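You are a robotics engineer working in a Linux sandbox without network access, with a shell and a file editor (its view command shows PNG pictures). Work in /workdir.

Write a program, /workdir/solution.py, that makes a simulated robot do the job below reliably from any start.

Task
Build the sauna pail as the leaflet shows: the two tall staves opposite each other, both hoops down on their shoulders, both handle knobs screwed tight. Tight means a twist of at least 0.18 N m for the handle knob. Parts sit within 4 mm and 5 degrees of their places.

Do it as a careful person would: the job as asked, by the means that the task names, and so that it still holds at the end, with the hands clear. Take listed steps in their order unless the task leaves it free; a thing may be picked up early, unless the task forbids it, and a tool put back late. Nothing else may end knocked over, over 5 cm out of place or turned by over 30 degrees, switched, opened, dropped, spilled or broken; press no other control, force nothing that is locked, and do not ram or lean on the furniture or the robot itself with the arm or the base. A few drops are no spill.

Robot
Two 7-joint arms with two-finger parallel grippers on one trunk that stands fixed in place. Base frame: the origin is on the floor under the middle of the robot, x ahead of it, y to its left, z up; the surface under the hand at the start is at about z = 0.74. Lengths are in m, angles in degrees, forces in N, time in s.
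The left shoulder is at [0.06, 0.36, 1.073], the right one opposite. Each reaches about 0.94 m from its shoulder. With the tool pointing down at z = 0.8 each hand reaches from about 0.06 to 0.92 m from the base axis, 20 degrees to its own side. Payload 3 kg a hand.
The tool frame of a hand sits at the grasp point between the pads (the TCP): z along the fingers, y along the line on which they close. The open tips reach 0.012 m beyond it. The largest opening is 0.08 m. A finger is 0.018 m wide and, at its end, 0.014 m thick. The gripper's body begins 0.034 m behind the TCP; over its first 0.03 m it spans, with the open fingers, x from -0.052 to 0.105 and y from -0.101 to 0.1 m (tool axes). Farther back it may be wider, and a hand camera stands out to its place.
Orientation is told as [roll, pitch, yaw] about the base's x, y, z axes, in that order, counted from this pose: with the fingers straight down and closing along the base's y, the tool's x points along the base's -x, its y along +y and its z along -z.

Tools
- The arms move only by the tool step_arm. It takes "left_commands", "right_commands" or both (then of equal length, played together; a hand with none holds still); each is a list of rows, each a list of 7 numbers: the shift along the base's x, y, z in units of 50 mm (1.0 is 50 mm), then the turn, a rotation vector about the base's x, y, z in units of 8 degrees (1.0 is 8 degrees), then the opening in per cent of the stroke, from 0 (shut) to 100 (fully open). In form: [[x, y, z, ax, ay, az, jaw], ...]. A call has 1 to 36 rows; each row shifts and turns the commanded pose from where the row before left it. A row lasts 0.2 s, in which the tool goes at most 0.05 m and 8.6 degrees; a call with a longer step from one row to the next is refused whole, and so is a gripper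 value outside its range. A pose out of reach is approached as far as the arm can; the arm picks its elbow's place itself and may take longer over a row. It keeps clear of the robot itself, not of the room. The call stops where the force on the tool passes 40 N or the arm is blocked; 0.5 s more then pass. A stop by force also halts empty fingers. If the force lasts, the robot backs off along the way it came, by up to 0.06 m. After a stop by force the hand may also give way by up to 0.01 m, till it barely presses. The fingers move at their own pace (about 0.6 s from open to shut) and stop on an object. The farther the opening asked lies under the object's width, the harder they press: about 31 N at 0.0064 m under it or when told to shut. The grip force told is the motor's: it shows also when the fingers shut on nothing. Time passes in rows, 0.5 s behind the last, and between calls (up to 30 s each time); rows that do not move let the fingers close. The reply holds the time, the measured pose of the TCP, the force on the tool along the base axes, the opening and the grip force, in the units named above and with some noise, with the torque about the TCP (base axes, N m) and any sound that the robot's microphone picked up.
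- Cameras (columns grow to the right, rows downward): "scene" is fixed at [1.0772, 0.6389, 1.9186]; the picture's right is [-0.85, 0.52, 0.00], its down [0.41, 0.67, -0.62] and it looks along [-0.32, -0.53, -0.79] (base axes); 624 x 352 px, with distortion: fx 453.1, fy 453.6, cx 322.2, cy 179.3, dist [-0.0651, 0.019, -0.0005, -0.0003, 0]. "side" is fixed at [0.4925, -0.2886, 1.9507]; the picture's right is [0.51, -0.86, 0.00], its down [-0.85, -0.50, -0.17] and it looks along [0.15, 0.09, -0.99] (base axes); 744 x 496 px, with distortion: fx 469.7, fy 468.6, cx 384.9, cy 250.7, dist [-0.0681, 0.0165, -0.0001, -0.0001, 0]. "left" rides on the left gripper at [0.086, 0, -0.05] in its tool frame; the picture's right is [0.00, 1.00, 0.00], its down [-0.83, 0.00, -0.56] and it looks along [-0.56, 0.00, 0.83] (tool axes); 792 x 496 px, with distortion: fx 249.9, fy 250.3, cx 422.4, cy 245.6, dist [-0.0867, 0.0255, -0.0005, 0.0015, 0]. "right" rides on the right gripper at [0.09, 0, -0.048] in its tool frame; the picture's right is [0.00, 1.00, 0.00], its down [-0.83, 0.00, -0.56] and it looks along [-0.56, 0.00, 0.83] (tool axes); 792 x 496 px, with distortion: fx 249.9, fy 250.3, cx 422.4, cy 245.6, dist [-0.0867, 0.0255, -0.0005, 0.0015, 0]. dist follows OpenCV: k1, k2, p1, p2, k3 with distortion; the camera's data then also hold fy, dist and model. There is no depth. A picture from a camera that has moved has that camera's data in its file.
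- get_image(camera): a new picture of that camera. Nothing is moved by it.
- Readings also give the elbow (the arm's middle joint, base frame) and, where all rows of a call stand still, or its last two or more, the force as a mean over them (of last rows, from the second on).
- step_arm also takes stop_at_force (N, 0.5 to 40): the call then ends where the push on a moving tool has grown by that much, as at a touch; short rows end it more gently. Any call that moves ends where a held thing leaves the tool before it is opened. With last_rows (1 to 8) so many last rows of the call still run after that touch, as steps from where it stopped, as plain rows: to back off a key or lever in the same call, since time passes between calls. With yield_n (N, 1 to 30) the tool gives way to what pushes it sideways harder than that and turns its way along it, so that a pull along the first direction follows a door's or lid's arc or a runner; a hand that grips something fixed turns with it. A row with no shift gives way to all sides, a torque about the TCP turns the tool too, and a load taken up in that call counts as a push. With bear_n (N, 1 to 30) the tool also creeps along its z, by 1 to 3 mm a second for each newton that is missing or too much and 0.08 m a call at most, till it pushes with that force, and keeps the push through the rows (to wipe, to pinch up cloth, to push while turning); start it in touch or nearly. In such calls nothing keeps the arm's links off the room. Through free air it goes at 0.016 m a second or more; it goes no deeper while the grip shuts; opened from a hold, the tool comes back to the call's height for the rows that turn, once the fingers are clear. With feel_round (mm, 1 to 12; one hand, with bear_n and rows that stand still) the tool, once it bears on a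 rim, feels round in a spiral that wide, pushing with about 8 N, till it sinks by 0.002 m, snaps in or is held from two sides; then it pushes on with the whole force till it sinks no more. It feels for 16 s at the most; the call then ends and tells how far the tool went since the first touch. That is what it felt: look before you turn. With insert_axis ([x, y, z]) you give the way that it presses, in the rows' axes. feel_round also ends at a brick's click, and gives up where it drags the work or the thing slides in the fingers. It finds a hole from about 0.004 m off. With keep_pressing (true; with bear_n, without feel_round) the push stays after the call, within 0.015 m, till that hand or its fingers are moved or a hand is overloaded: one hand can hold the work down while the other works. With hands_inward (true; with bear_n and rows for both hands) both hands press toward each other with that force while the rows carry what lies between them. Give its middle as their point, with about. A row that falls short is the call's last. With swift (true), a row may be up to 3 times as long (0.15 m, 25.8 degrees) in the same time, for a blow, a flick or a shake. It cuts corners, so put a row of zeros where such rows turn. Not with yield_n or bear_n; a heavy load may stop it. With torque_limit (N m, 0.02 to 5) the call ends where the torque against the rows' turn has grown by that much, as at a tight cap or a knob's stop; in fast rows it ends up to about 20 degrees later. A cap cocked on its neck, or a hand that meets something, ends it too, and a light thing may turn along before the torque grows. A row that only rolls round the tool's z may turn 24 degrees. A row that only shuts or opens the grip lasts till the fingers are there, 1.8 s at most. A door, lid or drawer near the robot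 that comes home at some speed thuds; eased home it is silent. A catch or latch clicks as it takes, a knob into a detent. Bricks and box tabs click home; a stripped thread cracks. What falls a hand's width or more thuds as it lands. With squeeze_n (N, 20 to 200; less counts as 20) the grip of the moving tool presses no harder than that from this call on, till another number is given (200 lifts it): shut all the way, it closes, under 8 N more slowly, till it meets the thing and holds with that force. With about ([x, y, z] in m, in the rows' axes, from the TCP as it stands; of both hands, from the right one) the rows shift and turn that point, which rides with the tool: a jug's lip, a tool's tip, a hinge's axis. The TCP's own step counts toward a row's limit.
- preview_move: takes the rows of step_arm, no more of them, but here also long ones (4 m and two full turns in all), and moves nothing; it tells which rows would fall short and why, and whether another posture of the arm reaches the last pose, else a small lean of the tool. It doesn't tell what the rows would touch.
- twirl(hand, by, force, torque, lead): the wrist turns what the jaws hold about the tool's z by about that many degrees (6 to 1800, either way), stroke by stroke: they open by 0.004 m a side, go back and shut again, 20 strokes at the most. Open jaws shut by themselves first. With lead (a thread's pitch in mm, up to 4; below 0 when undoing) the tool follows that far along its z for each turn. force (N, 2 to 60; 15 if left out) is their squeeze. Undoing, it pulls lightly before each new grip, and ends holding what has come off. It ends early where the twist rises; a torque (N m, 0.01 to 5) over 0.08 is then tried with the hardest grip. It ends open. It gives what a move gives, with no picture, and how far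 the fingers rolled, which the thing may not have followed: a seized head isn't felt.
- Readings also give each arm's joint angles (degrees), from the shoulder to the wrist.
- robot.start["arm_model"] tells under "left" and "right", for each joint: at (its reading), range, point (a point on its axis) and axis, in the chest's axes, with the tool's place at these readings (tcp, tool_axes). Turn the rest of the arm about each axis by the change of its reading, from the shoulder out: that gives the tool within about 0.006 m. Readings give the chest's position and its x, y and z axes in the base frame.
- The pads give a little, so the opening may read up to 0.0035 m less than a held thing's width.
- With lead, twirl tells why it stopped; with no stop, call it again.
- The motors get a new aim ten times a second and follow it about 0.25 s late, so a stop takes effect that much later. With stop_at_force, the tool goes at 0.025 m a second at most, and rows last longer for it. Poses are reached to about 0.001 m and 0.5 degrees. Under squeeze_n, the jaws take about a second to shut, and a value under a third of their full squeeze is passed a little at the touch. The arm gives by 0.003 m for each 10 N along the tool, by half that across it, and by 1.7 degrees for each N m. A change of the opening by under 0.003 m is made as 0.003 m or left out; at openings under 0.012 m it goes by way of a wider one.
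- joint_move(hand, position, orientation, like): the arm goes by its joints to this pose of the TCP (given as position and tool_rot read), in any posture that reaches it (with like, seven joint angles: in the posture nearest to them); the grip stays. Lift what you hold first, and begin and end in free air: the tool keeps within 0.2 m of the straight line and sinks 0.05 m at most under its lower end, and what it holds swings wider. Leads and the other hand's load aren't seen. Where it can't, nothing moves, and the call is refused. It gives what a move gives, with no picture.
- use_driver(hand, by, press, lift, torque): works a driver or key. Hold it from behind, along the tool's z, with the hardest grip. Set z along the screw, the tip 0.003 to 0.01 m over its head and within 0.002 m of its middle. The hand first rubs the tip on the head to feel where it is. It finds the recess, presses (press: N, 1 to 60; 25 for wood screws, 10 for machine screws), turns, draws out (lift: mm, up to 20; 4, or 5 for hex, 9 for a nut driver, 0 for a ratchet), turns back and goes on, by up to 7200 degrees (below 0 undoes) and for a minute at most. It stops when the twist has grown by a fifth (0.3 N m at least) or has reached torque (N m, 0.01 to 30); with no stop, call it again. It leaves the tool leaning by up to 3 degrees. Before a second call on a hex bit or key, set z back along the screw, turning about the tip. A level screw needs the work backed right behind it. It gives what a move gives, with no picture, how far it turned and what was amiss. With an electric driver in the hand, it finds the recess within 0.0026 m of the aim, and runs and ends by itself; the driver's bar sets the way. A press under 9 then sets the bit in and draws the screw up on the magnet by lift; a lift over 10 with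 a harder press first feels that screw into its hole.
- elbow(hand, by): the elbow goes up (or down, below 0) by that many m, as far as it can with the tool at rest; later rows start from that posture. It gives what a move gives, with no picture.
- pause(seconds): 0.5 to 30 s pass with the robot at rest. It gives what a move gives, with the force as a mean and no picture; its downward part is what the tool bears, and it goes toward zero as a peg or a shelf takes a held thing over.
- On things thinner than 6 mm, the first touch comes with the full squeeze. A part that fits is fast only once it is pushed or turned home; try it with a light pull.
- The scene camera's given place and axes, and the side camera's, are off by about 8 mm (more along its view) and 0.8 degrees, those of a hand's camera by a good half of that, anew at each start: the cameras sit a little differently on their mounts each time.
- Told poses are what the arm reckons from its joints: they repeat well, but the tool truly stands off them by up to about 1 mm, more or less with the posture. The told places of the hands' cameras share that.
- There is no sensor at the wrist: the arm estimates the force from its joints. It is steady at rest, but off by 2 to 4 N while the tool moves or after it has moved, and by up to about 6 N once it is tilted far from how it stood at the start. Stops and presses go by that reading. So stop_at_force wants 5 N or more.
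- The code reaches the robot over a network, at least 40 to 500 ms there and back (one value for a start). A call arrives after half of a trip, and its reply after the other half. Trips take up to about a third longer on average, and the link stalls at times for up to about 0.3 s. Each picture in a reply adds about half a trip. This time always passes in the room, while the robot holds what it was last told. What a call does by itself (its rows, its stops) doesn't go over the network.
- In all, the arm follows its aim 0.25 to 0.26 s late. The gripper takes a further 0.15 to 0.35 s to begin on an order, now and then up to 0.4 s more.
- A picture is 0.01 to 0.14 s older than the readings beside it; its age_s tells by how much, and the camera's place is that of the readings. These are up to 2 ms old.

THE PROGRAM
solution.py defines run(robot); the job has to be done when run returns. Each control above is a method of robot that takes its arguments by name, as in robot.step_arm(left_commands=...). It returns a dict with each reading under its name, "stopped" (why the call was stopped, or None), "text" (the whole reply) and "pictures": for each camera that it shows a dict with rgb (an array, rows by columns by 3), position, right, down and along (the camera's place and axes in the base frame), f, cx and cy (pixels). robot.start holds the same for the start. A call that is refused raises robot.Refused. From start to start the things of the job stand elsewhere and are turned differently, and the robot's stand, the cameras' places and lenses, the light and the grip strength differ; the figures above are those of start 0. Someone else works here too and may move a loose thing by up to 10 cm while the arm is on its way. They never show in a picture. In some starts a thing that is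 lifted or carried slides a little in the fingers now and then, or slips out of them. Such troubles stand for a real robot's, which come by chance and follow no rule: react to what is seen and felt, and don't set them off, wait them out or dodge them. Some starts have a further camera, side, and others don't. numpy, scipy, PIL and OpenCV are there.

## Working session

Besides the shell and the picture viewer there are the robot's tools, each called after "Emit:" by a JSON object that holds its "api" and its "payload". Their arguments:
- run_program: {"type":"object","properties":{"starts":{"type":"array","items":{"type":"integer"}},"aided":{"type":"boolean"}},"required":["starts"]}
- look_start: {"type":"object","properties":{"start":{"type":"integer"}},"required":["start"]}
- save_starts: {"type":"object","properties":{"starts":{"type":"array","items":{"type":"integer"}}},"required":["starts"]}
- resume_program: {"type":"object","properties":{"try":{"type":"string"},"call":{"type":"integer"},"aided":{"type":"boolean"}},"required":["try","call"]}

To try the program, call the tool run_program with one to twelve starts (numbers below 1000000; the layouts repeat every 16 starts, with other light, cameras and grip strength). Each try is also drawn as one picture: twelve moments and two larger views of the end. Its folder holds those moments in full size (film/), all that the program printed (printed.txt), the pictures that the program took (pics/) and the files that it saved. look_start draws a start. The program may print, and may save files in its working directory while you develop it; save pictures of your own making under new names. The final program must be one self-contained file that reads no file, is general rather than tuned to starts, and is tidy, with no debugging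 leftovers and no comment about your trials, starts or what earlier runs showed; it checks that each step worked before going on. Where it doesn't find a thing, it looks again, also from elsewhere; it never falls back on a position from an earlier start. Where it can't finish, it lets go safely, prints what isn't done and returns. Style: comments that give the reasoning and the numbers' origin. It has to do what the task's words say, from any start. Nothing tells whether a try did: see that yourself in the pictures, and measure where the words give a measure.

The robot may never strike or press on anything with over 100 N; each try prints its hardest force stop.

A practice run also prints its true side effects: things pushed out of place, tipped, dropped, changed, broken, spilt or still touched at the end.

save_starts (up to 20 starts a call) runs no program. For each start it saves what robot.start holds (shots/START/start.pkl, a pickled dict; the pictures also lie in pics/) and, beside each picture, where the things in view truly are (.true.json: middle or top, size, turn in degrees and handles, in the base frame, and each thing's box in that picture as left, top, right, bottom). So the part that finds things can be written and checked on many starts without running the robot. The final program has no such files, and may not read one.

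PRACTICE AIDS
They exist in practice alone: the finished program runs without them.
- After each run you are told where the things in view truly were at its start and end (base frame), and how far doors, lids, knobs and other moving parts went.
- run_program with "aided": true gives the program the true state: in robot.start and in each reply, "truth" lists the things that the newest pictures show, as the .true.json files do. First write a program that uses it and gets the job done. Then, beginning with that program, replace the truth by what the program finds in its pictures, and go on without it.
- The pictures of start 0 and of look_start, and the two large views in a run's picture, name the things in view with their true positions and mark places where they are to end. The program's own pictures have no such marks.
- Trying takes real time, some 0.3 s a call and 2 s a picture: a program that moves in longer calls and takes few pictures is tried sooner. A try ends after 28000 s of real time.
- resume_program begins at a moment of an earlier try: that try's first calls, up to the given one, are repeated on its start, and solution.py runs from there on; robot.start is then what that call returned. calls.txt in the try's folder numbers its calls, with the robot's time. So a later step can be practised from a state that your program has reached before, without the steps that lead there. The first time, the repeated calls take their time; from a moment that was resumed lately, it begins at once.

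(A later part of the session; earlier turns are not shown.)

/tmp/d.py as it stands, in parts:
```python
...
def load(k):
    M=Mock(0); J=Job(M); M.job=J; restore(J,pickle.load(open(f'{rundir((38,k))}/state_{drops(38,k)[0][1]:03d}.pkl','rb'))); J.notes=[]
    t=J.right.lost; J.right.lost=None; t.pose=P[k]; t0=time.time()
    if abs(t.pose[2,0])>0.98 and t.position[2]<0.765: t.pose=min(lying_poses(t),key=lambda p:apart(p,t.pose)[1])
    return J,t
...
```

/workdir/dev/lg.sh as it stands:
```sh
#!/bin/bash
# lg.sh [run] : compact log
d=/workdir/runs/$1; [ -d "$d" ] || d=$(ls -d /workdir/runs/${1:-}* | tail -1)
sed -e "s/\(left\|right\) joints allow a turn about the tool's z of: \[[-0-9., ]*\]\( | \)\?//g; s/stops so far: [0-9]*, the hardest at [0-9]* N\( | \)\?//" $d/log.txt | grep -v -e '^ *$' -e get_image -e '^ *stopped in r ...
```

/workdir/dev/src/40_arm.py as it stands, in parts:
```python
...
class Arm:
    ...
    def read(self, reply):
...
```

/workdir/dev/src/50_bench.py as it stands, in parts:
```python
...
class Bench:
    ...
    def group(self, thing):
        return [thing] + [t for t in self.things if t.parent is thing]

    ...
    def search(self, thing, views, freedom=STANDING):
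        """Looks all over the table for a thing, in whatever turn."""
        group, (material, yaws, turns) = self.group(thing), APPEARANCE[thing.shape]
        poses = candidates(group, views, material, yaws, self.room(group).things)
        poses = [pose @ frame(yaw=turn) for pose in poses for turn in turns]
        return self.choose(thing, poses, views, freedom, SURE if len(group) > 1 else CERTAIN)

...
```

```bash
cd /workdir; dev/lg.sh 046_start31 | grep -v -e arrived | awk '/DROPPED/,0' | sed -e 's/ F=[^]]*\]//' | cut -c1-170 | tail -n +12 | head -100
```

```text
 > search True 0.99 n=124 first knob [703.7 -384.6 760.5] yaw 166.7 tilt 180.0 mid [704. -385. 751.] xup 0.0
 > PICK right first knob [703.7 -384.6 760.5] yaw 166.7 tilt 180.0 [-103. 55. -0.] [-0. -0.005 0.002]
#340 t=902.9 right rows=11 p=[0.7017, -0.3889, 0.7954] r=[0.0, 54.8, -103.2] w=0.0462 g=0.0
 > track first knob ok 1.00 n=34 moved [0.3 -0. -0.9] [0. -0. 1.3] -> first knob [703.4 -384.6 761.4] yaw 165.4 tilt 180.0
#342 t=905.4 right rows=8 p=[0.7018, -0.3886, 0.7606] r=[0.0, 54.8, -104.6] w=0.0462 g=0.0
#343 t=907.2 right rows=2 p=[0.7018, -0.3885, 0.7598] r=[0.0, 54.8, -104.6] w=0.0288 g=42.8
#344 t=909.2 right rows=7 p=[0.702, -0.3895, 0.8099] r=[0.0, 55.4, -104.7] w=0.0288 g=43.1
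 > follow first knob ok 0.96 n=26 in hand [-0.5 0.8 -0.] [-0. -0.2 -0.]
#346 t=917.5 right rows=36 p=[0.677, -0.4229, 1.0022] r=[0.1, 12.2, 40.6] w=0.0288 g=43.1
#347 t=922.7 right rows=23 p=[0.65, -0.4613, 1.0024] r=[0.0, -35.4, -159.1] w=0.0288 g=43.4
#348 t=924.2 elbow right rows=0 {'by': 0.03201408222462354} p=[0.65, -0.461, 1.0016] r=[0.0, -35.4, -159.1] w=0.0288 g=43.0
#349 t=928.6 right rows=19 p=[0.6518, -0.4614, 0.7921] r=[0.0, -35.4, -159.2] w=0.0288 g=43.5
 > follow first knob ok 0.97 n=10 in hand [-0.5 0.8 -0.] [-0. -0.2 -0.]
#351 t=931.2 right rows=9 touch p=[0.6536, -0.4588, 0.7602] r=[0.0, -35.4, -159.2] w=0.0288 g=42.7
#352 t=932.6 right rows=2 p=[0.6534, -0.4589, 0.7593] r=[0.5, -35.2, -159.5] w=0.0457 g=0.0
#353 t=934.4 right rows=6 p=[0.6536, -0.4584, 0.799] r=[0.5, -35.2, -159.5] w=0.0457 g=0.1
 > track first knob ok 0.71 n=31 moved [2.5 -0.2 0.5] [0. 1. 10.9] -> first knob [652.4 -457.5 756.2] yaw 109.8 tilt 90.1
 > PICK right first knob [652.4 -457.5 756.2] yaw 109.8 tilt 90.1 [20. -35. 0.] [-0.001 -0.005 0.018]
#355 t=956.9 right rows=36 p=[0.6393, -0.4608, 1.0086] r=[0.0, -35.1, 67.2] w=0.0457 g=0.0
#356 t=959.1 right rows=8 p=[0.6351, -0.4605, 1.0085] r=[-0.1, -35.1, 20.1] w=0.0457 g=0.1
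#357 t=963.3 right rows=18 p=[0.6348, -0.4643, 0.8059] r=[-0.1, -35.1, 19.7] w=0.0457 g=0.0
 > track first knob ok 0.86 n=56 moved [0.3 0.4 -0.] [-0.2 -1.2 -0.7] -> first knob [652.3 -457.2 755.8] yaw 111.0 tilt 90.1
#359 t=965.9 right rows=9 p=[0.6353, -0.4635, 0.7605] r=[0.8, -34.8, 20.5] w=0.0457 g=0.0
#360 t=967.8 right rows=2 p=[0.6352, -0.4636, 0.7605] r=[0.8, -34.8, 20.5] w=0.0285 g=43.1
#361 t=969.8 right rows=7 p=[0.6349, -0.4646, 0.8104] r=[0.9, -35.3, 20.9] w=0.0285 g=42.6
 > follow first knob FAILED 0.36 n=22 in hand [-0. 0. 0.] [0. 0. 0.]
 > TROUBLE no clear way for the right arm
 > STATE 362 put_back 
#363 t=1001.1 right rows=3 p=[0.6348, -0.4642, 0.7901] r=[0.8, -34.8, 20.5] w=0.0285 g=43.3
 > follow first knob FAILED 0.35 n=26 in hand [-0. 0. 0.] [0. 0. 0.]
#365 t=1004.5 right rows=9 touch p=[0.6354, -0.4643, 0.7605] r=[0.8, -35.3, 20.5] w=0.0285 g=42.8
#366 t=1006.4 right rows=2 p=[0.6355, -0.4643, 0.7605] r=[0.9, -35.2, 20.5] w=0.0465 g=0.0
#367 t=1008.1 right rows=6 p=[0.6344, -0.4645, 0.7983] r=[0.9, -35.2, 20.4] w=0.0465 g=0.0
 > track first knob FAILED 0.41 n=56 moved [0. 0. 0.] [-0. 0. -0.] -> first knob [652.3 -457.2 755.8] yaw 111.0 tilt 90.1
 > PICK right first knob [652.3 -457.2 755.8] yaw 111.0 tilt 90.1 [21. -35. -0.] [-0.001 -0.005 0.018]
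#369 t=1023.7 right rows=3 p=[0.6352, -0.4639, 0.8045] r=[0.3, -35.3, 20.8] w=0.0465 g=0.0
 > track first knob ok 0.89 n=56 moved [-1.6 0.5 0.] [-0.1 -0.3 -0.3] -> first knob [652.9 -458.8 755.5] yaw 111.3 tilt 90.1
#371 t=1026.4 right rows=9 p=[0.6359, -0.466, 0.761] r=[0.2, -34.9, 21.4] w=0.0465 g=0.1
#372 t=1028.3 right rows=2 p=[0.6356, -0.4658, 0.7607] r=[0.2, -34.9, 21.3] w=0.0285 g=43.1
#373 t=1030.3 right rows=7 p=[0.6357, -0.4658, 0.8099] r=[0.2, -34.9, 21.3] w=0.0285 g=43.1
 > follow first knob FAILED 0.27 n=22 in hand [-0. 0. 0.] [0. 0. 0.]
 > TROUBLE no clear way for the right arm
 > STATE 374 put_back 
#375 t=1061.6 right rows=3 p=[0.6355, -0.4656, 0.7899] r=[0.4, -35.3, 20.9] w=0.0285 g=43.3
 > follow first knob FAILED 0.35 n=26 in hand [-0. 0. 0.] [0. 0. 0.]
#377 t=1065.2 right rows=9 touch p=[0.6354, -0.4654, 0.7604] r=[0.3, -34.8, 21.0] w=0.0285 g=42.9 stop=row 9: TOUCH
#378 t=1066.6 right rows=2 p=[0.6355, -0.4654, 0.7604] r=[0.3, -34.8, 21.0] w=0.0455 g=0.1
#379 t=1068.5 right rows=6 p=[0.6352, -0.4653, 0.8004] r=[0.3, -34.8, 21.0] w=0.0455 g=0.0
 > track first knob ok 0.76 n=54 moved [5.1 -1.4 -0.3] [-0.4 0.1 22.5] -> first knob [651.3 -453.8 756.] yaw 111.0 tilt 90.5
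 > PICK right first knob [651.3 -453.8 756.] yaw 111.0 tilt 90.5 [21. -36. -0.] [-0.003 -0.004 0.018]
#381 t=1072.4 right rows=3 p=[0.6339, -0.4613, 0.805] r=[0.0, -35.7, 21.4] w=0.0455 g=0.0
 > track first knob ok 0.91 n=55 moved [0.3 0. 0.4] [-0.5 -0.7 0.3] -> first knob [650.8 -453.7 755.8] yaw 111.8 tilt 90.6
#383 t=1075.0 right rows=9 p=[0.6336, -0.4606, 0.7601] r=[-0.6, -35.7, 22.6] w=0.0455 g=0.1
#384 t=1076.6 right rows=2 p=[0.6335, -0.4606, 0.7602] r=[-0.6, -35.7, 22.6] w=0.029 g=43.1
#385 t=1078.6 right rows=7 p=[0.6331, -0.4606, 0.8109] r=[-0.1, -35.6, 22.3] w=0.029 g=43.2
 > follow first knob FAILED 0.27 n=22 in hand [0. 0. -0.] [0. 0. 0.]
 > TROUBLE no clear way for the right arm
 > STATE 386 put_back 
#387 t=1081.5 right rows=3 p=[0.6337, -0.4605, 0.7907] r=[-0.9, -35.2, 22.7] w=0.029 g=43.2
 > follow first knob FAILED 0.40 n=25 in hand [0. 0. -0.] [0. 0. 0.]
#389 t=1084.8 right rows=9 touch p=[0.6339, -0.4603, 0.7599] r=[-0.3, -35.7, 22.1] w=0.029 g=42.9
#390 t=1086.7 right rows=2 p=[0.6339, -0.4602, 0.7599] r=[-0.2, -35.6, 22.0] w=0.046 g=0.0
#391 t=1088.5 right rows=6 p=[0.6334, -0.4609, 0.7974] r=[-0.2, -35.6, 22.0] w=0.046 g=0.2
 > track first knob FAILED 0.14 n=56 moved [0. 0. 0.] [0. 0. -0.] -> first knob [650.8 -453.7 755.8] yaw 111.8 tilt 90.6
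 > PICK right first knob [650.8 -453.7 755.8] yaw 111.8 tilt 90.6 [22. -36. -0.] [-0.003 -0.004 0.018]
#393 t=1092.4 right rows=3 p=[0.6336, -0.4612, 0.8052] r=[-0.2, -35.6, 22.5] w=0.046 g=0.0
 > track first knob ok 0.87 n=56 moved [2.2 -1.2 -1.2] [0.2 0.4 12.9] -> first knob [651. -451. 755.6] yaw 111.1 tilt 90.7
#395 t=1095.6 right rows=12 p=[0.6326, -0.4568, 0.7626] r=[-15.0, -34.7, 30.6] w=0.0457 g=0.0
#396 t=1097.5 right rows=2 p=[0.6326, -0.4576, 0.7607] r=[-15.4, -34.9, 30.8] w=0.029 g=43.3
#397 t=1099.5 right rows=7 p=[0.6333, -0.4562, 0.8097] r=[-15.7, -34.4, 30.5] w=0.029 g=43.0
 > follow first knob FAILED 0.20 n=22 in hand [0. -0. 0.] [0. 0. 0.]
#399 t=1109.9 right rows=36 p=[0.7597, -0.4552, 1.0143] r=[-8.9, 5.9, -95.6] w=0.029 g=43.7
#400 t=1115.5 right rows=26 p=[0.6238, -0.4491, 0.881] r=[-1.4, 54.1, 111.6] w=0.029 g=42.6
 right hand out of reach, approached as far as the arm can: row 25 (row 25: joint 5, 6 at its end (1 is at the shoulder); short by 0.002 m and 3.0 degrees) | the right wr
#401 t=1116.4 elbow right rows=0 {'by': 0.16080681429301746} p=[0.6238, -0.4494, 0.881] r=[-1.3, 54.1, 111.7] w=0.029 g=43.5
 right hand out of reach, approached as far as the arm can: row 1
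#402 t=1118.4 right rows=10 p=[0.6229, -0.4509, 0.8081] r=[-0.7, 54.8, 110.3] w=0.029 g=43.0
 right hand out of reach, approached as far as the arm can: row 7 (row 7: joint 5, 6 at its end (1 is at the shoulder); short by 0.007 m and 1.0 degrees) | the right fore
#403 t=1119.8 right rows=4 p=[0.6218, -0.4525, 0.8284] r=[-0.7, 54.8, 110.3] w=0.029 g=43.2
 > TROUBLE the right arm fell short
 > STATE 403 put_back 
 > TROUBLE the right arm does not reach so far
 > TROUBLE the right arm does not reach so far
 > STATE 403 finish 
#404 t=1121.2 left rows=2 p=[0.5991, 0.6289, 1.1108] r=[-0.1, 0.0, 0.3] w=0.04 g=0.1
 > STATE 404 put_back 
 > TROUBLE the right arm does not reach so far
#405 t=1123.2 right rows=3 p=[0.6208, -0.4524, 0.7874] r=[-0.2, 55.3, 110.6] w=0.0288 g=43.1
 the right forearm leant on something, up to 6 N
#406 t=1124.1 elbow right rows=0 {'by': 0.17309021467045071} p=[0.6208, -0.4525, 0.7876] r=[-0.2, 55.3, 110.6] w=0.0288 g=42.8
 right hand out of reach, approached as far as the arm can: row 1
 > follow first knob FAILED 0.32 n=34 in hand [0. -0. 0.] [0. 0. 0.]
#408 t=1127.7 right rows=9 touch p=[0.6237, -0.4513, 0.76] r=[0.0, 54.9, 110.7] w=0.0288 g=43.4 stop=row 9: TOUCH
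 the right forearm leant on something, up to 6 N | row 9: TOUCH
#409 t=1129.1 right rows=2 p=[0.6236, -0.4513, 0.7601] r=[0.0, 54.8, 110.7] w=0.0457 g=0.2
#410 t=1130.8 right rows=6 p=[0.6233, -0.4511, 0.7999] r=[0.0, 54.9, 110.7] w=0.0457 g=0.0
 > track first knob ok 1.00 n=46 moved [-0.2 2.3 0.7] [-0. -0. 2.1] -> first knob [625.6 -458.2 740.7] yaw -124.4 tilt 0.0
#412 t=1132.1 right rows=2 p=[0.6233, -0.4511, 0.7998] r=[0.0, 54.9, 110.7] w=0.0457 g=0.0
#413 t=1140.8 right rows=36 p=[0.6551, -0.4842, 0.9986] r=[0.2, 43.4, 162.7] w=0.0457 g=0.1
 right hand out of reach, approached as far as the arm can: row 15 (row 15: the arm can't take that pose from this posture; short by 0.007 m and 3.0 degrees) | 
```

View /workdir/runs/046_start31/film.png

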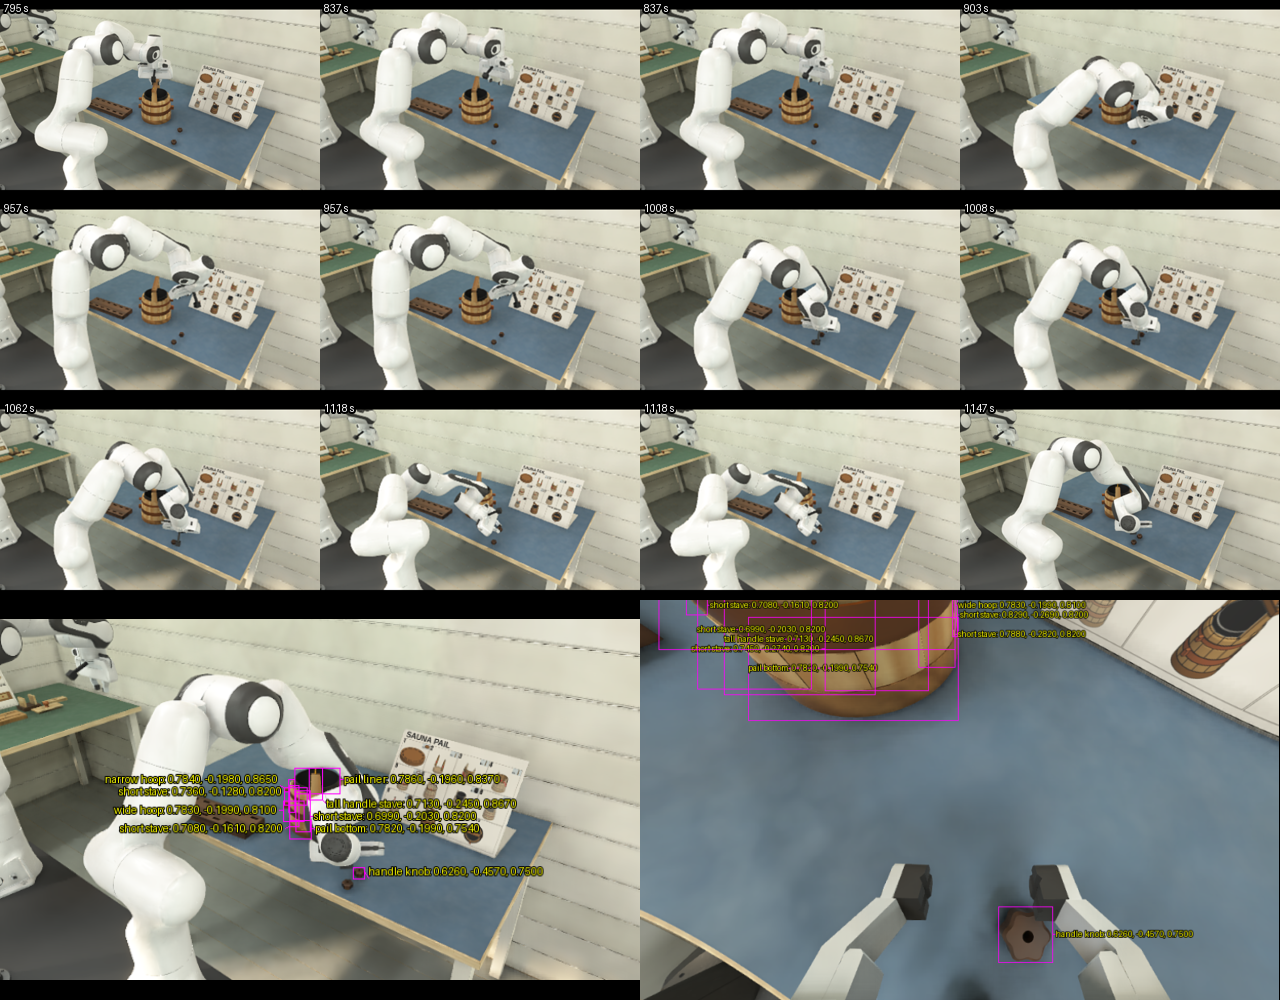

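```bash
cd /workdir; python - <<'EOF'
import re,glob,numpy as np,collections
for f in sorted(glob.glob('/workdir/runs/03[56]_*/log.txt')):
    st='start'; lo={}; q5={}
    for l in open(f):
        if 'STATE' in l: st=' '.join(l.split()[3:6])
        m=re.search(r'q=\[([^]]*)\]',l)
        if m:
            q=list(map(int,m.group(1).split(','))); lo[st]=min(lo.get(st,999),q[5]); q5[st]=max(q5.get(st,0),abs(q[4]))
    print(f.split('/')[3],{k:v for k,v in lo.items() if v<36},{k:v for k,v in q5.items() if v>70}, open(f).read().count('out of reach, appr'))
EOF
grep -e '^#3[4-9][0-9] .*rows=[1-9][0-9]' -e '^#40[01]' runs/046_start31/log.txt | sed -e 's/F=.*q=/q=/; s/step_arm right//' | cut -c1-130
```

```text
035_start25 {'next_stave': 17, 'set_part wide hoop': 5, 'set_part narrow hoop': 5, 'set_knob first knob': 30, 'set_knob second knob': 21, 'inspect': 6} {} 0
035_start26 {'next_stave': 14, 'set_part wide hoop': 0, 'put_back': 34, 'set_part narrow hoop': 25, 'set_part handle bar': 30, 'set_knob first knob': 25, 'set_knob second knob': 18, 'inspect': 25} {'set_part wide hoop': 124, 'put_back': 82} 21
035_start27 {'start': 34, 'next_stave': 23, 'set_part wide hoop': -3, 'set_part narrow hoop': 14, 'set_part handle bar': 21, 'set_knob first knob': 28, 'set_knob second knob': 20} {} 0
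035_start29 {'next_stave': 14, 'set_part wide hoop': 6, 'put_back': 5, 'set_part narrow hoop': 28, 'set_part handle bar': 28, 'set_knob first knob': 25, 'set_knob second knob': 23, 'inspect': 27} {} 0
035_start30 {'start': 32, 'next_stave': 19, 'put_back': 35, 'finish': 6} {} 0
035_start31 {'start': 32, 'next_stave': 23} {} 0
035_start32 {'next_stave': 24, 'set_part wide hoop': 9, 'set_part narrow hoop': 14, 'set_part handle bar': 24, 'set_knob first knob': 19, 'set_knob second knob': 21, 'inspect': 15} {'set_part wide hoop': 98} 1
035_start33 {'start': 32, 'next_stave': 20, 'set_part wide hoop': -4, 'set_part narrow hoop': 21, 'set_part handle bar': 18, 'set_knob first knob': 28, 'set_knob second knob': 31, 'inspect': 21} {'set_part wide hoop': 73} 0
035_start34 {'start': 29, 'next_stave': 17, 'set_part wide hoop': 12, 'set_part narrow hoop': 12, 'set_part handle bar': 18, 'set_knob first knob': 35, 'set_knob second knob': 22, 'inspect': 12} {'set_part wide hoop': 95} 1
035_start35 {'start': 34, 'next_stave': 20, 'set_part wide hoop': 1, 'set_part narrow hoop': 11, 'set_part handle bar': 16, 'set_knob first knob': 24, 'set_knob second knob': 29, 'inspect': 11} {'set_part wide hoop': 71} 0
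035_start36 {'next_stave': 24, 'set_part wide hoop': 4, 'set_part narrow hoop': 4, 'set_knob first knob': 17, 'set_knob second knob': 21, 'inspect': 5} {} 0
035_start37 {'next_stave': 20, 'put_back': 35, 'finish': -24} {} 0
036_start26 {'next_stave': 13, 'draw pail': 32, 'set_part wide hoop': -3, 'set_part narrow hoop': 27, 'set_part handle bar': 25, 'set_knob first knob': 16, 'set_knob second knob': 18, 'inspect': 27} {} 0
036_start27 {'start': 34, 'next_stave': 24, 'set_part wide hoop': -4, 'set_part narrow hoop': 13} {} 0
036_start30 {'start': 32, 'next_stave': 22, 'set_part wide hoop': 5, 'set_part narrow hoop': 5, 'set_part handle bar': 16, 'set_knob first knob': 30, 'set_knob second knob': 20, 'inspect': 6} {} 0
036_start31 {'start': 31, 'next_stave': 23, 'set_part wide hoop': 14, 'set_part narrow hoop': 13, 'set_part handle bar': 22, 'set_knob first knob': 30, 'set_knob second knob': 18, 'inspect': 14} {'set_part wide hoop': 98} 0
036_start37 {'next_stave': 19, 'set_part wide hoop': -1, 'set_part narrow hoop': 16, 'set_part handle bar': 4, 'set_knob first knob': 17, 'set_knob second knob': 24, 'inspect': 16} {} 0
036_start38 {'start': 34, 'next_stave': 12, 'set_part wide hoop': -28, 'set_part narrow hoop': 28, 'set_part handle bar': 24, 'set_knob first knob': 19, 'set_knob second knob': 34, 'inspect': 29} {'set_part wide hoop': 77} 0
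036_start39 {'next_stave': 17, 'set_part wide hoop': -9, 'set_part narrow hoop': 23, 'set_part liner': 34, 'set_knob first knob': 26, 'set_knob second knob': 20, 'inspect': 23} {} 0
036_start40 {'next_stave': 24, 'set_part wide hoop': 0, 'set_part narrow hoop': 15, 'set_part handle bar': 28, 'set_knob first knob': 18, 'set_knob second knob': 19, 'inspect': 15} {'set_part wide hoop': 76} 0
036_start41 {'start': 35, 'next_stave': 21, 'set_part wide hoop': 5, 'set_part narrow hoop': 5, 'set_knob first knob': 31, 'set_knob second knob': 21, 'inspect': 6} {} 0
036_start42 {'next_stave': 21, 'locate': 32, 'set_part wide hoop': 4, 'set_part narrow hoop': 4, 'set_part handle bar': 16, 'set_knob first knob': 24} {} 0
036_start43 {'start': 34, 'next_stave': 23, 'set_part wide hoop': -4, 'set_part narrow hoop': 14, 'set_part handle bar': 21, 'set_knob first knob': 28, 'set_knob second knob': 19, 'inspect': 14} {} 0
036_start44 {'next_stave': 20, 'set_part wide hoop': 3, 'set_part narrow hoop': 5, 'set_part handle bar': 19, 'set_knob first knob': 32} {} 0
#340 t=902.9  rows=11 {} p=[0.7017, -0.3889, 0.7954] r=[0.0, 54.8, -103.2] q=[-36, 49, 25, 100, 49, 51, 48] stop=None
#346 t=917.5  rows=36 {} p=[0.677, -0.4229, 1.0022] r=[0.1, 12.2, 40.6] q=[-34, 25, 35, 98, -23, 72, -31] stop=None
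#347 t=922.7  rows=23 {} p=[0.65, -0.4613, 1.0024] r=[0.0, -35.4, -159.1] q=[-40, 46, 53, 77, -41, 110, -188] stop=None
#349 t=928.6  rows=19 {} p=[0.6518, -0.4614, 0.7921] r=[0.0, -35.4, -159.2] q=[-21, 53, 21, 82, -30, 84, -190] stop=None
#355 t=956.9  rows=36 {} p=[0.6393, -0.4608, 1.0086] r=[0.0, -35.1, 67.2] q=[-33, 11, 16, 118, 40, 56, -109] stop=None
#357 t=963.3  rows=18 {} p=[0.6348, -0.4643, 0.8059] r=[-0.1, -35.1, 19.7] q=[-32, 33, 26, 120, 102, 4, -134] stop=None
#395 t=1095.6  rows=12 {} p=[0.6326, -0.4568, 0.7626] r=[-15.0, -34.7, 30.6] q=[-10, 37, 3, 115, 143, 11, -175] stop=None
#399 t=1109.9  rows=36 {} p=[0.7597, -0.4552, 1.0143] r=[-8.9, 5.9, -95.6] q=[6, 41, -23, 68, 20, 84, 78] stop=None
#400 t=1115.5  rows=26 {} p=[0.6238, -0.4491, 0.881] r=[-1.4, 54.1, 111.6] q=[52, 62, -54, 97, 164, -32, 101] stop=None
#401 t=1116.4 elbow right rows=0 {'by': 0.16080681429301746} p=[0.6238, -0.4494, 0.881] r=[-1.3, 54.1, 111.7] q=[52, 62, -54, 97, 
```

```bash
cd /workdir; python - <<'EOF'
import pickle
s=pickle.load(open('/workdir/shots/0/start.pkl','rb')); print(s['arm_model']['right']['range'])
EOF
for r in 035_start26 036_start38 036_start31; do echo $r; awk '/STATE.*set_part wide/,/STATE.*set_part narrow/' runs/$r/log.txt | grep -e 'rows=[1-9][0-9]' -e TROUBLE -e elbow.right -e PICK -e 'out of reach, a' | sed -e 's/F=.*q=/q=/; s/step_arm right//; s/stop=None//; s/right joints allow.*\] |//' | cut -c1-150 | head -14; done
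```

```text
[[-164.0, 164.0], [-99.0, 99.0], [-164.0, 164.0], [6.0, 174.0], [-164.0, 164.0], [-33.0, 179.0], [-209.0, 119.0]]
035_start26
#205 t=512.1  rows=27 {} p=[0.4492, -0.4998, 1.1167] r=[-0.1, 0.4, 0.3] q=[-20, -25, 0, 138, 0, 68, -20] 
#206 t=516.0 step_arm left rows=16 {} p=[0.6319, 0.0866, 0.8716] r=[0.0, 0.1, -0.1] q=[17, 30, 9, 108, -6, 42, 30] 
#208 t=519.8 step_arm left rows=15 {} p=[0.6323, 0.0866, 0.8705] r=[0.0, -14.9, 90.0] q=[50, 35, -24, 102, 1, 52, 118] 
#210 t=525.9 step_arm left rows=26 {} p=[0.632, 0.0868, 0.8703] r=[0.0, -15.2, -89.6] q=[-8, 33, 33, 114, -6, 33, -66] 
#212 t=529.5 step_arm left rows=14 {} p=[0.6312, 0.0857, 0.8716] r=[-0.2, 0.1, -170.1] q=[-10, 37, 39, 107, -31, 47, -125] 
  > PICK left wide hoop [847.8  82.8 740.5] yaw 82.6 tilt 0.1 [-30.   0.   0.] [0.046 0.08  0.017]
#215 t=538.4 step_arm left rows=31 {} p=[0.7737, 0.1385, 0.7988] r=[-0.2, 0.5, 52.6] q=[30, 58, -19, 72, 21, 53, 60] 
  > PICK left wide hoop [847.8  82.8 740. ] yaw 97.6 tilt 0.0 [ 0. 37.  0.] [0.108 0.    0.017]
#225 t=554.7 step_arm left rows=18 {} p=[0.8335, 0.1904, 0.7988] r=[-0.1, 36.7, 97.8] q=[10, 64, -6, 62, 52, 56, 74] 
#231 t=573.0 step_arm left rows=36 {} p=[0.5063, 0.1369, 1.0113] r=[-0.1, 37.1, 36.9] q=[21, 8, -5, 117, 30, 80, 40] 
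#232 t=580.8 step_arm left rows=36 {} p=[0.5066, 0.1373, 1.0116] r=[-0.2, 36.8, 138.0] q=[79, -18, -60, 155, -25, 0, -181] 
#233 t=583.9 step_arm left rows=12 {} p=[0.6427, -0.1469, 1.0213] r=[-0.2, 37.1, 135.7] q=[164, -71, -97, 93, -94, 52, -141] 
    left hand out of reach, approached as far as the arm can: row 1
#236 t=590.8 step_arm left rows=25 {'stop_at_force': 8} p=[0.644, -0.1488, 0.9184] r=[0.1, 37.5, 135.9] q=[164, -87, -96, 93, -111, 53, -138] 
036_start38
#198 t=546.5  rows=27 {} p=[0.5991, -0.6305, 1.1069] r=[-0.3, 0.0, -0.1] q=[-24, 8, -2, 103, 0, 69, -27] 
#199 t=550.8 step_arm left rows=18 {} p=[0.6183, 0.1136, 0.8717] r=[0.0, -0.1, 0.0] q=[18, 26, 6, 114, -4, 40, 27] 
#201 t=554.7 step_arm left rows=15 {} p=[0.618, 0.1146, 0.8703] r=[-0.1, -14.8, 89.9] q=[48, 31, -23, 109, -2, 49, 119] 
#203 t=560.7 step_arm left rows=26 {} p=[0.6161, 0.1151, 0.8701] r=[-0.2, -15.2, -89.7] q=[-17, 31, 39, 119, -8, 32, -66] 
#206 t=565.5 step_arm left rows=14 {} p=[0.6182, 0.1127, 0.8711] r=[-0.3, 0.0, -170.1] q=[-3, 30, 28, 113, -20, 42, -133] 
  > PICK left wide hoop [897.3  94.6 741.1] yaw 95.7 tilt 0.1 [-60. -30.   0.] [0.08  0.046 0.017]
#208 t=572.8 step_arm left rows=30 {} p=[0.8418, 0.1668, 0.8015] r=[-0.3, -29.9, 35.8] q=[44, 70, -41, 70, 19, 33, 53] 
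  > PICK left wide hoop [898.2  96.4 739.4] yaw 109.3 tilt 0.1 [ 0. 37.  0.] [0.108 0.    0.017]
#221 t=593.1 step_arm left rows=17 {} p=[0.8614, 0.1985, 0.7999] r=[0.0, 36.6, 109.3] q=[3, 67, 7, 59, 39, 45, 88] 
  > TROUBLE the left arm fell short
  > PICK left wide hoop [897.8  96.4 739.5] yaw 106.6 tilt 0.0 [ 0. 37.  0.] [0.108 0.    0.017]
  > TROUBLE the left arm fell short
  > PICK left wide hoop [898.1  96.2 739.2] yaw 106.1 tilt 0.0 [ 0. 45.  0.] [0.108 0.    0.017]
#235 t=627.9 step_arm left rows=36 {} p=[0.5456, -0.0037, 1.0165] r=[-0.2, 45.7, 63.0] q=[3, 17, 25, 112, 45, 62, 64] 
036_start31
#207 t=567.4  rows=31 {} p=[0.5993, -0.6298, 1.1067] r=[0.1, 0.0, -0.2] q=[11, 11, -40, 103, 7, 69, -31] 
#208 t=572.2 step_arm left rows=20 {} p=[0.6114, 0.0935, 0.8707] r=[0.0, 0.0, 0.0] q=[20, 27, 6, 114, -4, 40, 29] 
#210 t=576.1 step_arm left rows=15 {} p=[0.6117, 0.094, 0.8721] r=[0.2, -15.1, 90.0] q=[53, 32, -26, 107, 1, 51, 119] 
#212 t=582.3 step_arm left rows=26 {} p=[0.6115, 0.0913, 0.8719] r=[-0.3, -14.7, -90.0] q=[-8, 29, 32, 118, -2, 32, -68] 
#214 t=586.1 step_arm left rows=14 {} p=[0.6127, 0.0942, 0.8714] r=[0.3, 0.0, -170.1] q=[-10, 33, 38, 112, -28, 44, -126] 
  > PICK left wide hoop [856.6  63.9 741.4] yaw 58.4 tilt 0.0 [0. 0. 0.] [0.    0.092 0.017]
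#217 t=595.3 step_arm left rows=32 {} p=[0.7808, 0.1114, 0.7987] r=[-0.1, -0.2, 58.5] q=[32, 62, -20, 66, 21, 56, 69] 
#229 t=614.0 step_arm left rows=19 {} p=[0.5987, 0.6289, 1.1112] r=[-0.1, 0.0, 0.3] q=[1, 9, -29, 102, 5, 70, -30] 
  > PICK right wide hoop [856.7  88.6 739. ] yaw 42.7 tilt 0.1 [180.  45.   0.] [-0.108  0.     0.017]
#230 t=625.0  rows=36 {} p=[0.7781, 0.0166, 0.7973] r=[0.0, 45.2, -137.1] q=[42, 62, -15, 73, 95, 15, 89] 
#236 t=640.0  rows=36 {} p=[0.6489, -0.1239, 1.0243] r=[0.3, 44.8, 75.4] q=[40, 41, -13, 69, -23, 103, -46] 
#239 t=648.2  rows=25 {'stop_at_force': 8} p=[0.6747, -0.1235, 0.9215] r=[-0.6, 45.4, 120.2] q=[40, 32, -10, 101, -49, 59, -59] 
#241 t=651.7  rows=12 {'stop_at_force': 8} p=[0.6746, -0.1248, 0.8805] r=[0.1, 45.7, 120.1] q=[39, 36, -10, 100, -50, 57, -56] 
#243 t=656.2  rows=18 {'stop_at_force': 8} p=[0.6749, -0.1229, 0.816] r=[0.5, 46.6, 121.1] q=[40, 44, -10, 98, -52, 54, -52] 
```

```bash
cd /workdir; awk '/STATE.*set_part wide/,/STATE.*set_part narrow/' runs/036_start38/log.txt | awk '/^#221 /,/^#229 /' | sed -e 's/M=.*q=/q=/; s/step_arm//; s/stop=None//; s/left joints allow.*\] |//' | grep -v -e get_image -e 'stops so' | cut -c1-190; sed -e 's/F=.*q=/q=/; s/step_arm//' runs/039_start25/log.txt | grep -e 'rows=[1-9][0-9]' -e PICK -e leant | cut -c1-130 | tail -12
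```

```text
#221 t=593.1  left rows=17 {} p=[0.8614, 0.1985, 0.7999] r=[0.0, 36.6, 109.3] F=[1.1, 0.1, 0.6] q=[3, 67, 7, 59, 39, 45, 88] 
    left joints allow a turn about the tool's z of: [330.0, -30.0]
  > arrived [ 0.4  1.  -1.4] [-0.  -0.3  0. ] posture (86, 2, np.float64(0.693), array([0.38, 0.33, 1.12])) elbow [0.38 0.34 1.12]
  > track wide hoop ok 0.83 n=179 moved [0.1 0.4 0.1] [-0.   0.1 -2.7] -> wide hoop [897.8  96.4 739.5] yaw 106.6 tilt 0.0
#223 t=595.7  left rows=9 {} p=[0.8674, 0.2005, 0.7787] r=[0.7, 37.4, 106.9] F=[-8.6, 1.7, 37.1] q=[2, 74, 7, 49, 38, 50, 87] 
    left joints allow a turn about the tool's z of: [320.0, -30.0]
#224 t=597.0  left rows=4 {} p=[0.8662, 0.2006, 0.7792] r=[0.1, 37.0, 106.7] F=[2.2, 0.9, 6.0] q=[2, 72, 7, 52, 38, 49, 87] 
    left joints allow a turn about the tool's z of: [320.0, -30.0]
  > TROUBLE the left arm fell short
  > STATE 224 set_part wide hoop
  > PICK left wide hoop [897.8  96.4 739.5] yaw 106.6 tilt 0.0 [ 0. 37.  0.] [0.108 0.    0.017]
#225 t=598.5  left rows=3 {} p=[0.8663, 0.1998, 0.7968] r=[-0.1, 36.9, 106.5] F=[1.8, 0.1, 0.0] q=[2, 70, 7, 54, 38, 49, 87] 
    left joints allow a turn about the tool's z of: [320.0, -30.0]
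  > arrived [-1.1  0.6  1.3] [ 0.  -0.1  0.1] posture (86, 3, np.float64(0.7), array([0.38, 0.33, 1.11])) elbow [0.38 0.34 1.11]
  > track wide hoop ok 0.82 n=179 moved [-0.2 -0.2 -0.2] [-0.   0.  -0.5] -> wide hoop [898.1  96.2 739.2] yaw 106.1 tilt 0.0
#227 t=601.0  left rows=9 {} p=[0.8687, 0.2003, 0.7789] r=[0.5, 37.6, 106.3] F=[-6.4, -0.4, 36.4] q=[2, 74, 8, 48, 37, 51, 87] 
    left joints allow a turn about the tool's z of: [320.0, -30.0]
#228 t=602.4  left rows=4 {} p=[0.8675, 0.1999, 0.7793] r=[-0.1, 37.1, 105.9] F=[2.9, 2.0, 3.9] q=[2, 73, 7, 50, 37, 50, 86] 
    left joints allow a turn about the tool's z of: [320.0, -30.0]
  > TROUBLE the left arm fell short
  > STATE 228 set_part wide hoop
  > PICK left wide hoop [898.1  96.2 739.2] yaw 106.1 tilt 0.0 [ 0. 45.  0.] [0.108 0.    0.017]
#229 t=603.8  left rows=3 {} p=[0.8673, 0.2002, 0.7974] r=[-0.1, 45.2, 106.4] F=[3.2, 1.0, 1.1] q=[-2, 70, 13, 55, 43, 48, 80] 
#308 t=837.1  right rows=14 {} p=[0.5987, 0.0498, 1.0391] r=[-0.3, 0.1, 9.7] q=[4, 30, 41, 89, -21, 69, 40] stop=None
#310 t=840.8  right rows=15 {} p=[0.7, -0.1995, 1.0402] r=[0.1, -0.2, 99.6] q=[-29, 31, 53, 94, -26, 69, -70] stop=None
#314 t=856.0  right rows=16 {} p=[0.541, 0.2024, 0.9732] r=[-0.2, -0.1, 0.3] q=[35, 42, 21, 73, -16, 68, 57] stop=None
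#316 t=859.8  right rows=15 {} p=[0.5422, 0.2032, 0.9714] r=[0.1, 0.2, 89.8] q=[26, 47, 36, 72, -27, 70, -28] stop=None
#319 t=865.8  right rows=15 {} p=[0.542, 0.2044, 1.0399] r=[0.0, 0.1, 0.0] q=[45, 39, 7, 66, -4, 75, 52] stop=None
#321 t=869.6  right rows=15 {} p=[0.542, 0.2032, 1.0401] r=[-0.1, 0.1, 89.6] q=[36, 40, 21, 67, -14, 76, -34] stop=None
#323 t=875.5  right rows=26 {} p=[0.4774, 0.1279, 1.0403] r=[0.1, -0.2, -90.0] q=[5, 26, 52, 99, -23, 66, -206] stop=None
#325 t=889.6  right rows=36 {} p=[0.5986, -0.4305, 1.0397] r=[0.0, 0.1, 8.5] q=[-20, 1, 12, 122, 0, 57, -16] stop=None
#328 t=894.1  right rows=12 {} p=[0.6992, -0.1988, 1.04] r=[-0.2, 0.1, -70.2] q=[0, 22, 17, 95, -7, 65, 88] stop=None
#330 t=897.7  right rows=14 {} p=[0.5989, 0.0504, 1.04] r=[0.4, 0.0, 10.1] q=[11, 28, 32, 90, -15, 67, 36] stop=None
#332 t=901.4  right rows=15 {} p=[0.7, -0.2003, 1.0402] r=[0.0, -0.1, 100.0] q=[-22, 27, 44, 94, -20, 67, -74] stop=None
#336 t=916.2  right rows=16 {} p=[0.5995, -0.6305, 1.1101] r=[-0.3, 0.3, 0.2] q=[-45, 9, 20, 102, -4, 70, -24] stop=None
```

```bash
cd /workdir && wc -l dev/src/*.py && cat dev/build.py && ls dev runs | head -150
```

```text
   270 dev/src/10_geometry.py
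   113 dev/src/20_kit.py
   348 dev/src/30_vision.py
   200 dev/src/40_arm.py
   402 dev/src/50_bench.py
   659 dev/src/60_job.py
    12 dev/src/90_run.py
  2004 total
# usage: build.py final | dev [main.py] [run_folder call]
import sys,glob,pickle,base64,re,shutil
src=''.join(open(f).read() for f in sorted(glob.glob('/workdir/dev/src/*.py')))
if sys.argv[1]!='final':
    args=sys.argv[2:]; src+=open('/workdir/dev/debug.py').read()
    if args and args[0].endswith('.py'): src+=open(args.pop(0)).read()
    res=None
    if args:
        st=pickle.load(open(f'{args[0]}/state_{int(args[1]):03d}.pkl','rb'))
        first=pickle.load(open('/workdir/shots/0/start.pkl','rb'))
        for p in first['pictures'].values(): p.pop('rgb')
        res=base64.b64encode(pickle.dumps((st,first,int(args[1])))).decode()
    src+=f'\nRESUME = {res!r}\n'
compile(src,'solution.py','exec'); open('/workdir/solution.py','w').write(src)
dev:
base.py
build.py
cal0.py
cal1.py
cal2.py
corrL0.npy
corrR0.npy
corrR0b.npy
crop.py
debug.py
drops.py
e1.py
e2.py
ed.py
ev.sh
fallen.pkl
geo.py
kin.py
lg.sh
lib.py
m1.py
m2.py
m3.py
m4.py
m5.py
m6.py
m7.py
m8.py
m_all.py
m_draw.py
m_drop.py
m_feel.py
m_knobdrop.py
m_slide.py
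m_staves.py
mock.py
old_job.txt
ov.py
pfit.py
reg.py
shapefit.py
shapefit2.py
show.py
src
src_v1
src_v2
src_v3
src_v4
src_v5
src_v6
t1.py
t10.py
t11.py
t12.py
t13.py
t14.py
t15.py
t16.py
t17.py
t18.py
t19.py
t2.py
t20.py
t21.py
t22.py
t23.py
t24.py
t25.py
t26.py
t27.py
t28.py
t3.py
t4.py
t5.py
t6.py
t7.py
t8.py
t9.py

runs:
002_start0
003_start0
004_start0
005_start0
006_start0
007_start0
008_start0
009_start1
009_start13
009_start4
009_start5
009_start6
009_start7
010_start0
010_start11
010_start2
010_start3
010_start4
010_start9
011_start0
011_start3
011_start4
012_start4
013_start4
014_start4
015_start4
016_start4
017_start4
018_start4
019_start4
020_start4
021_start4
022_start4
023_start4
024_start4
025_start4
026_start4
027_start4
028_start4
029_start0
029_start1
029_start10
029_start11
029_start12
029_start2
029_start3
029_start5
029_start6
029_start7
029_start8
029_start9
030_start14
030_start15
030_start16
030_start17
030_start18
030_start19
030_start20
030_start21
030_start22
030_start23
030_start24
030_start28
031_start17
032_start17
033_start17
034_start17
035_start25
035_start26
```

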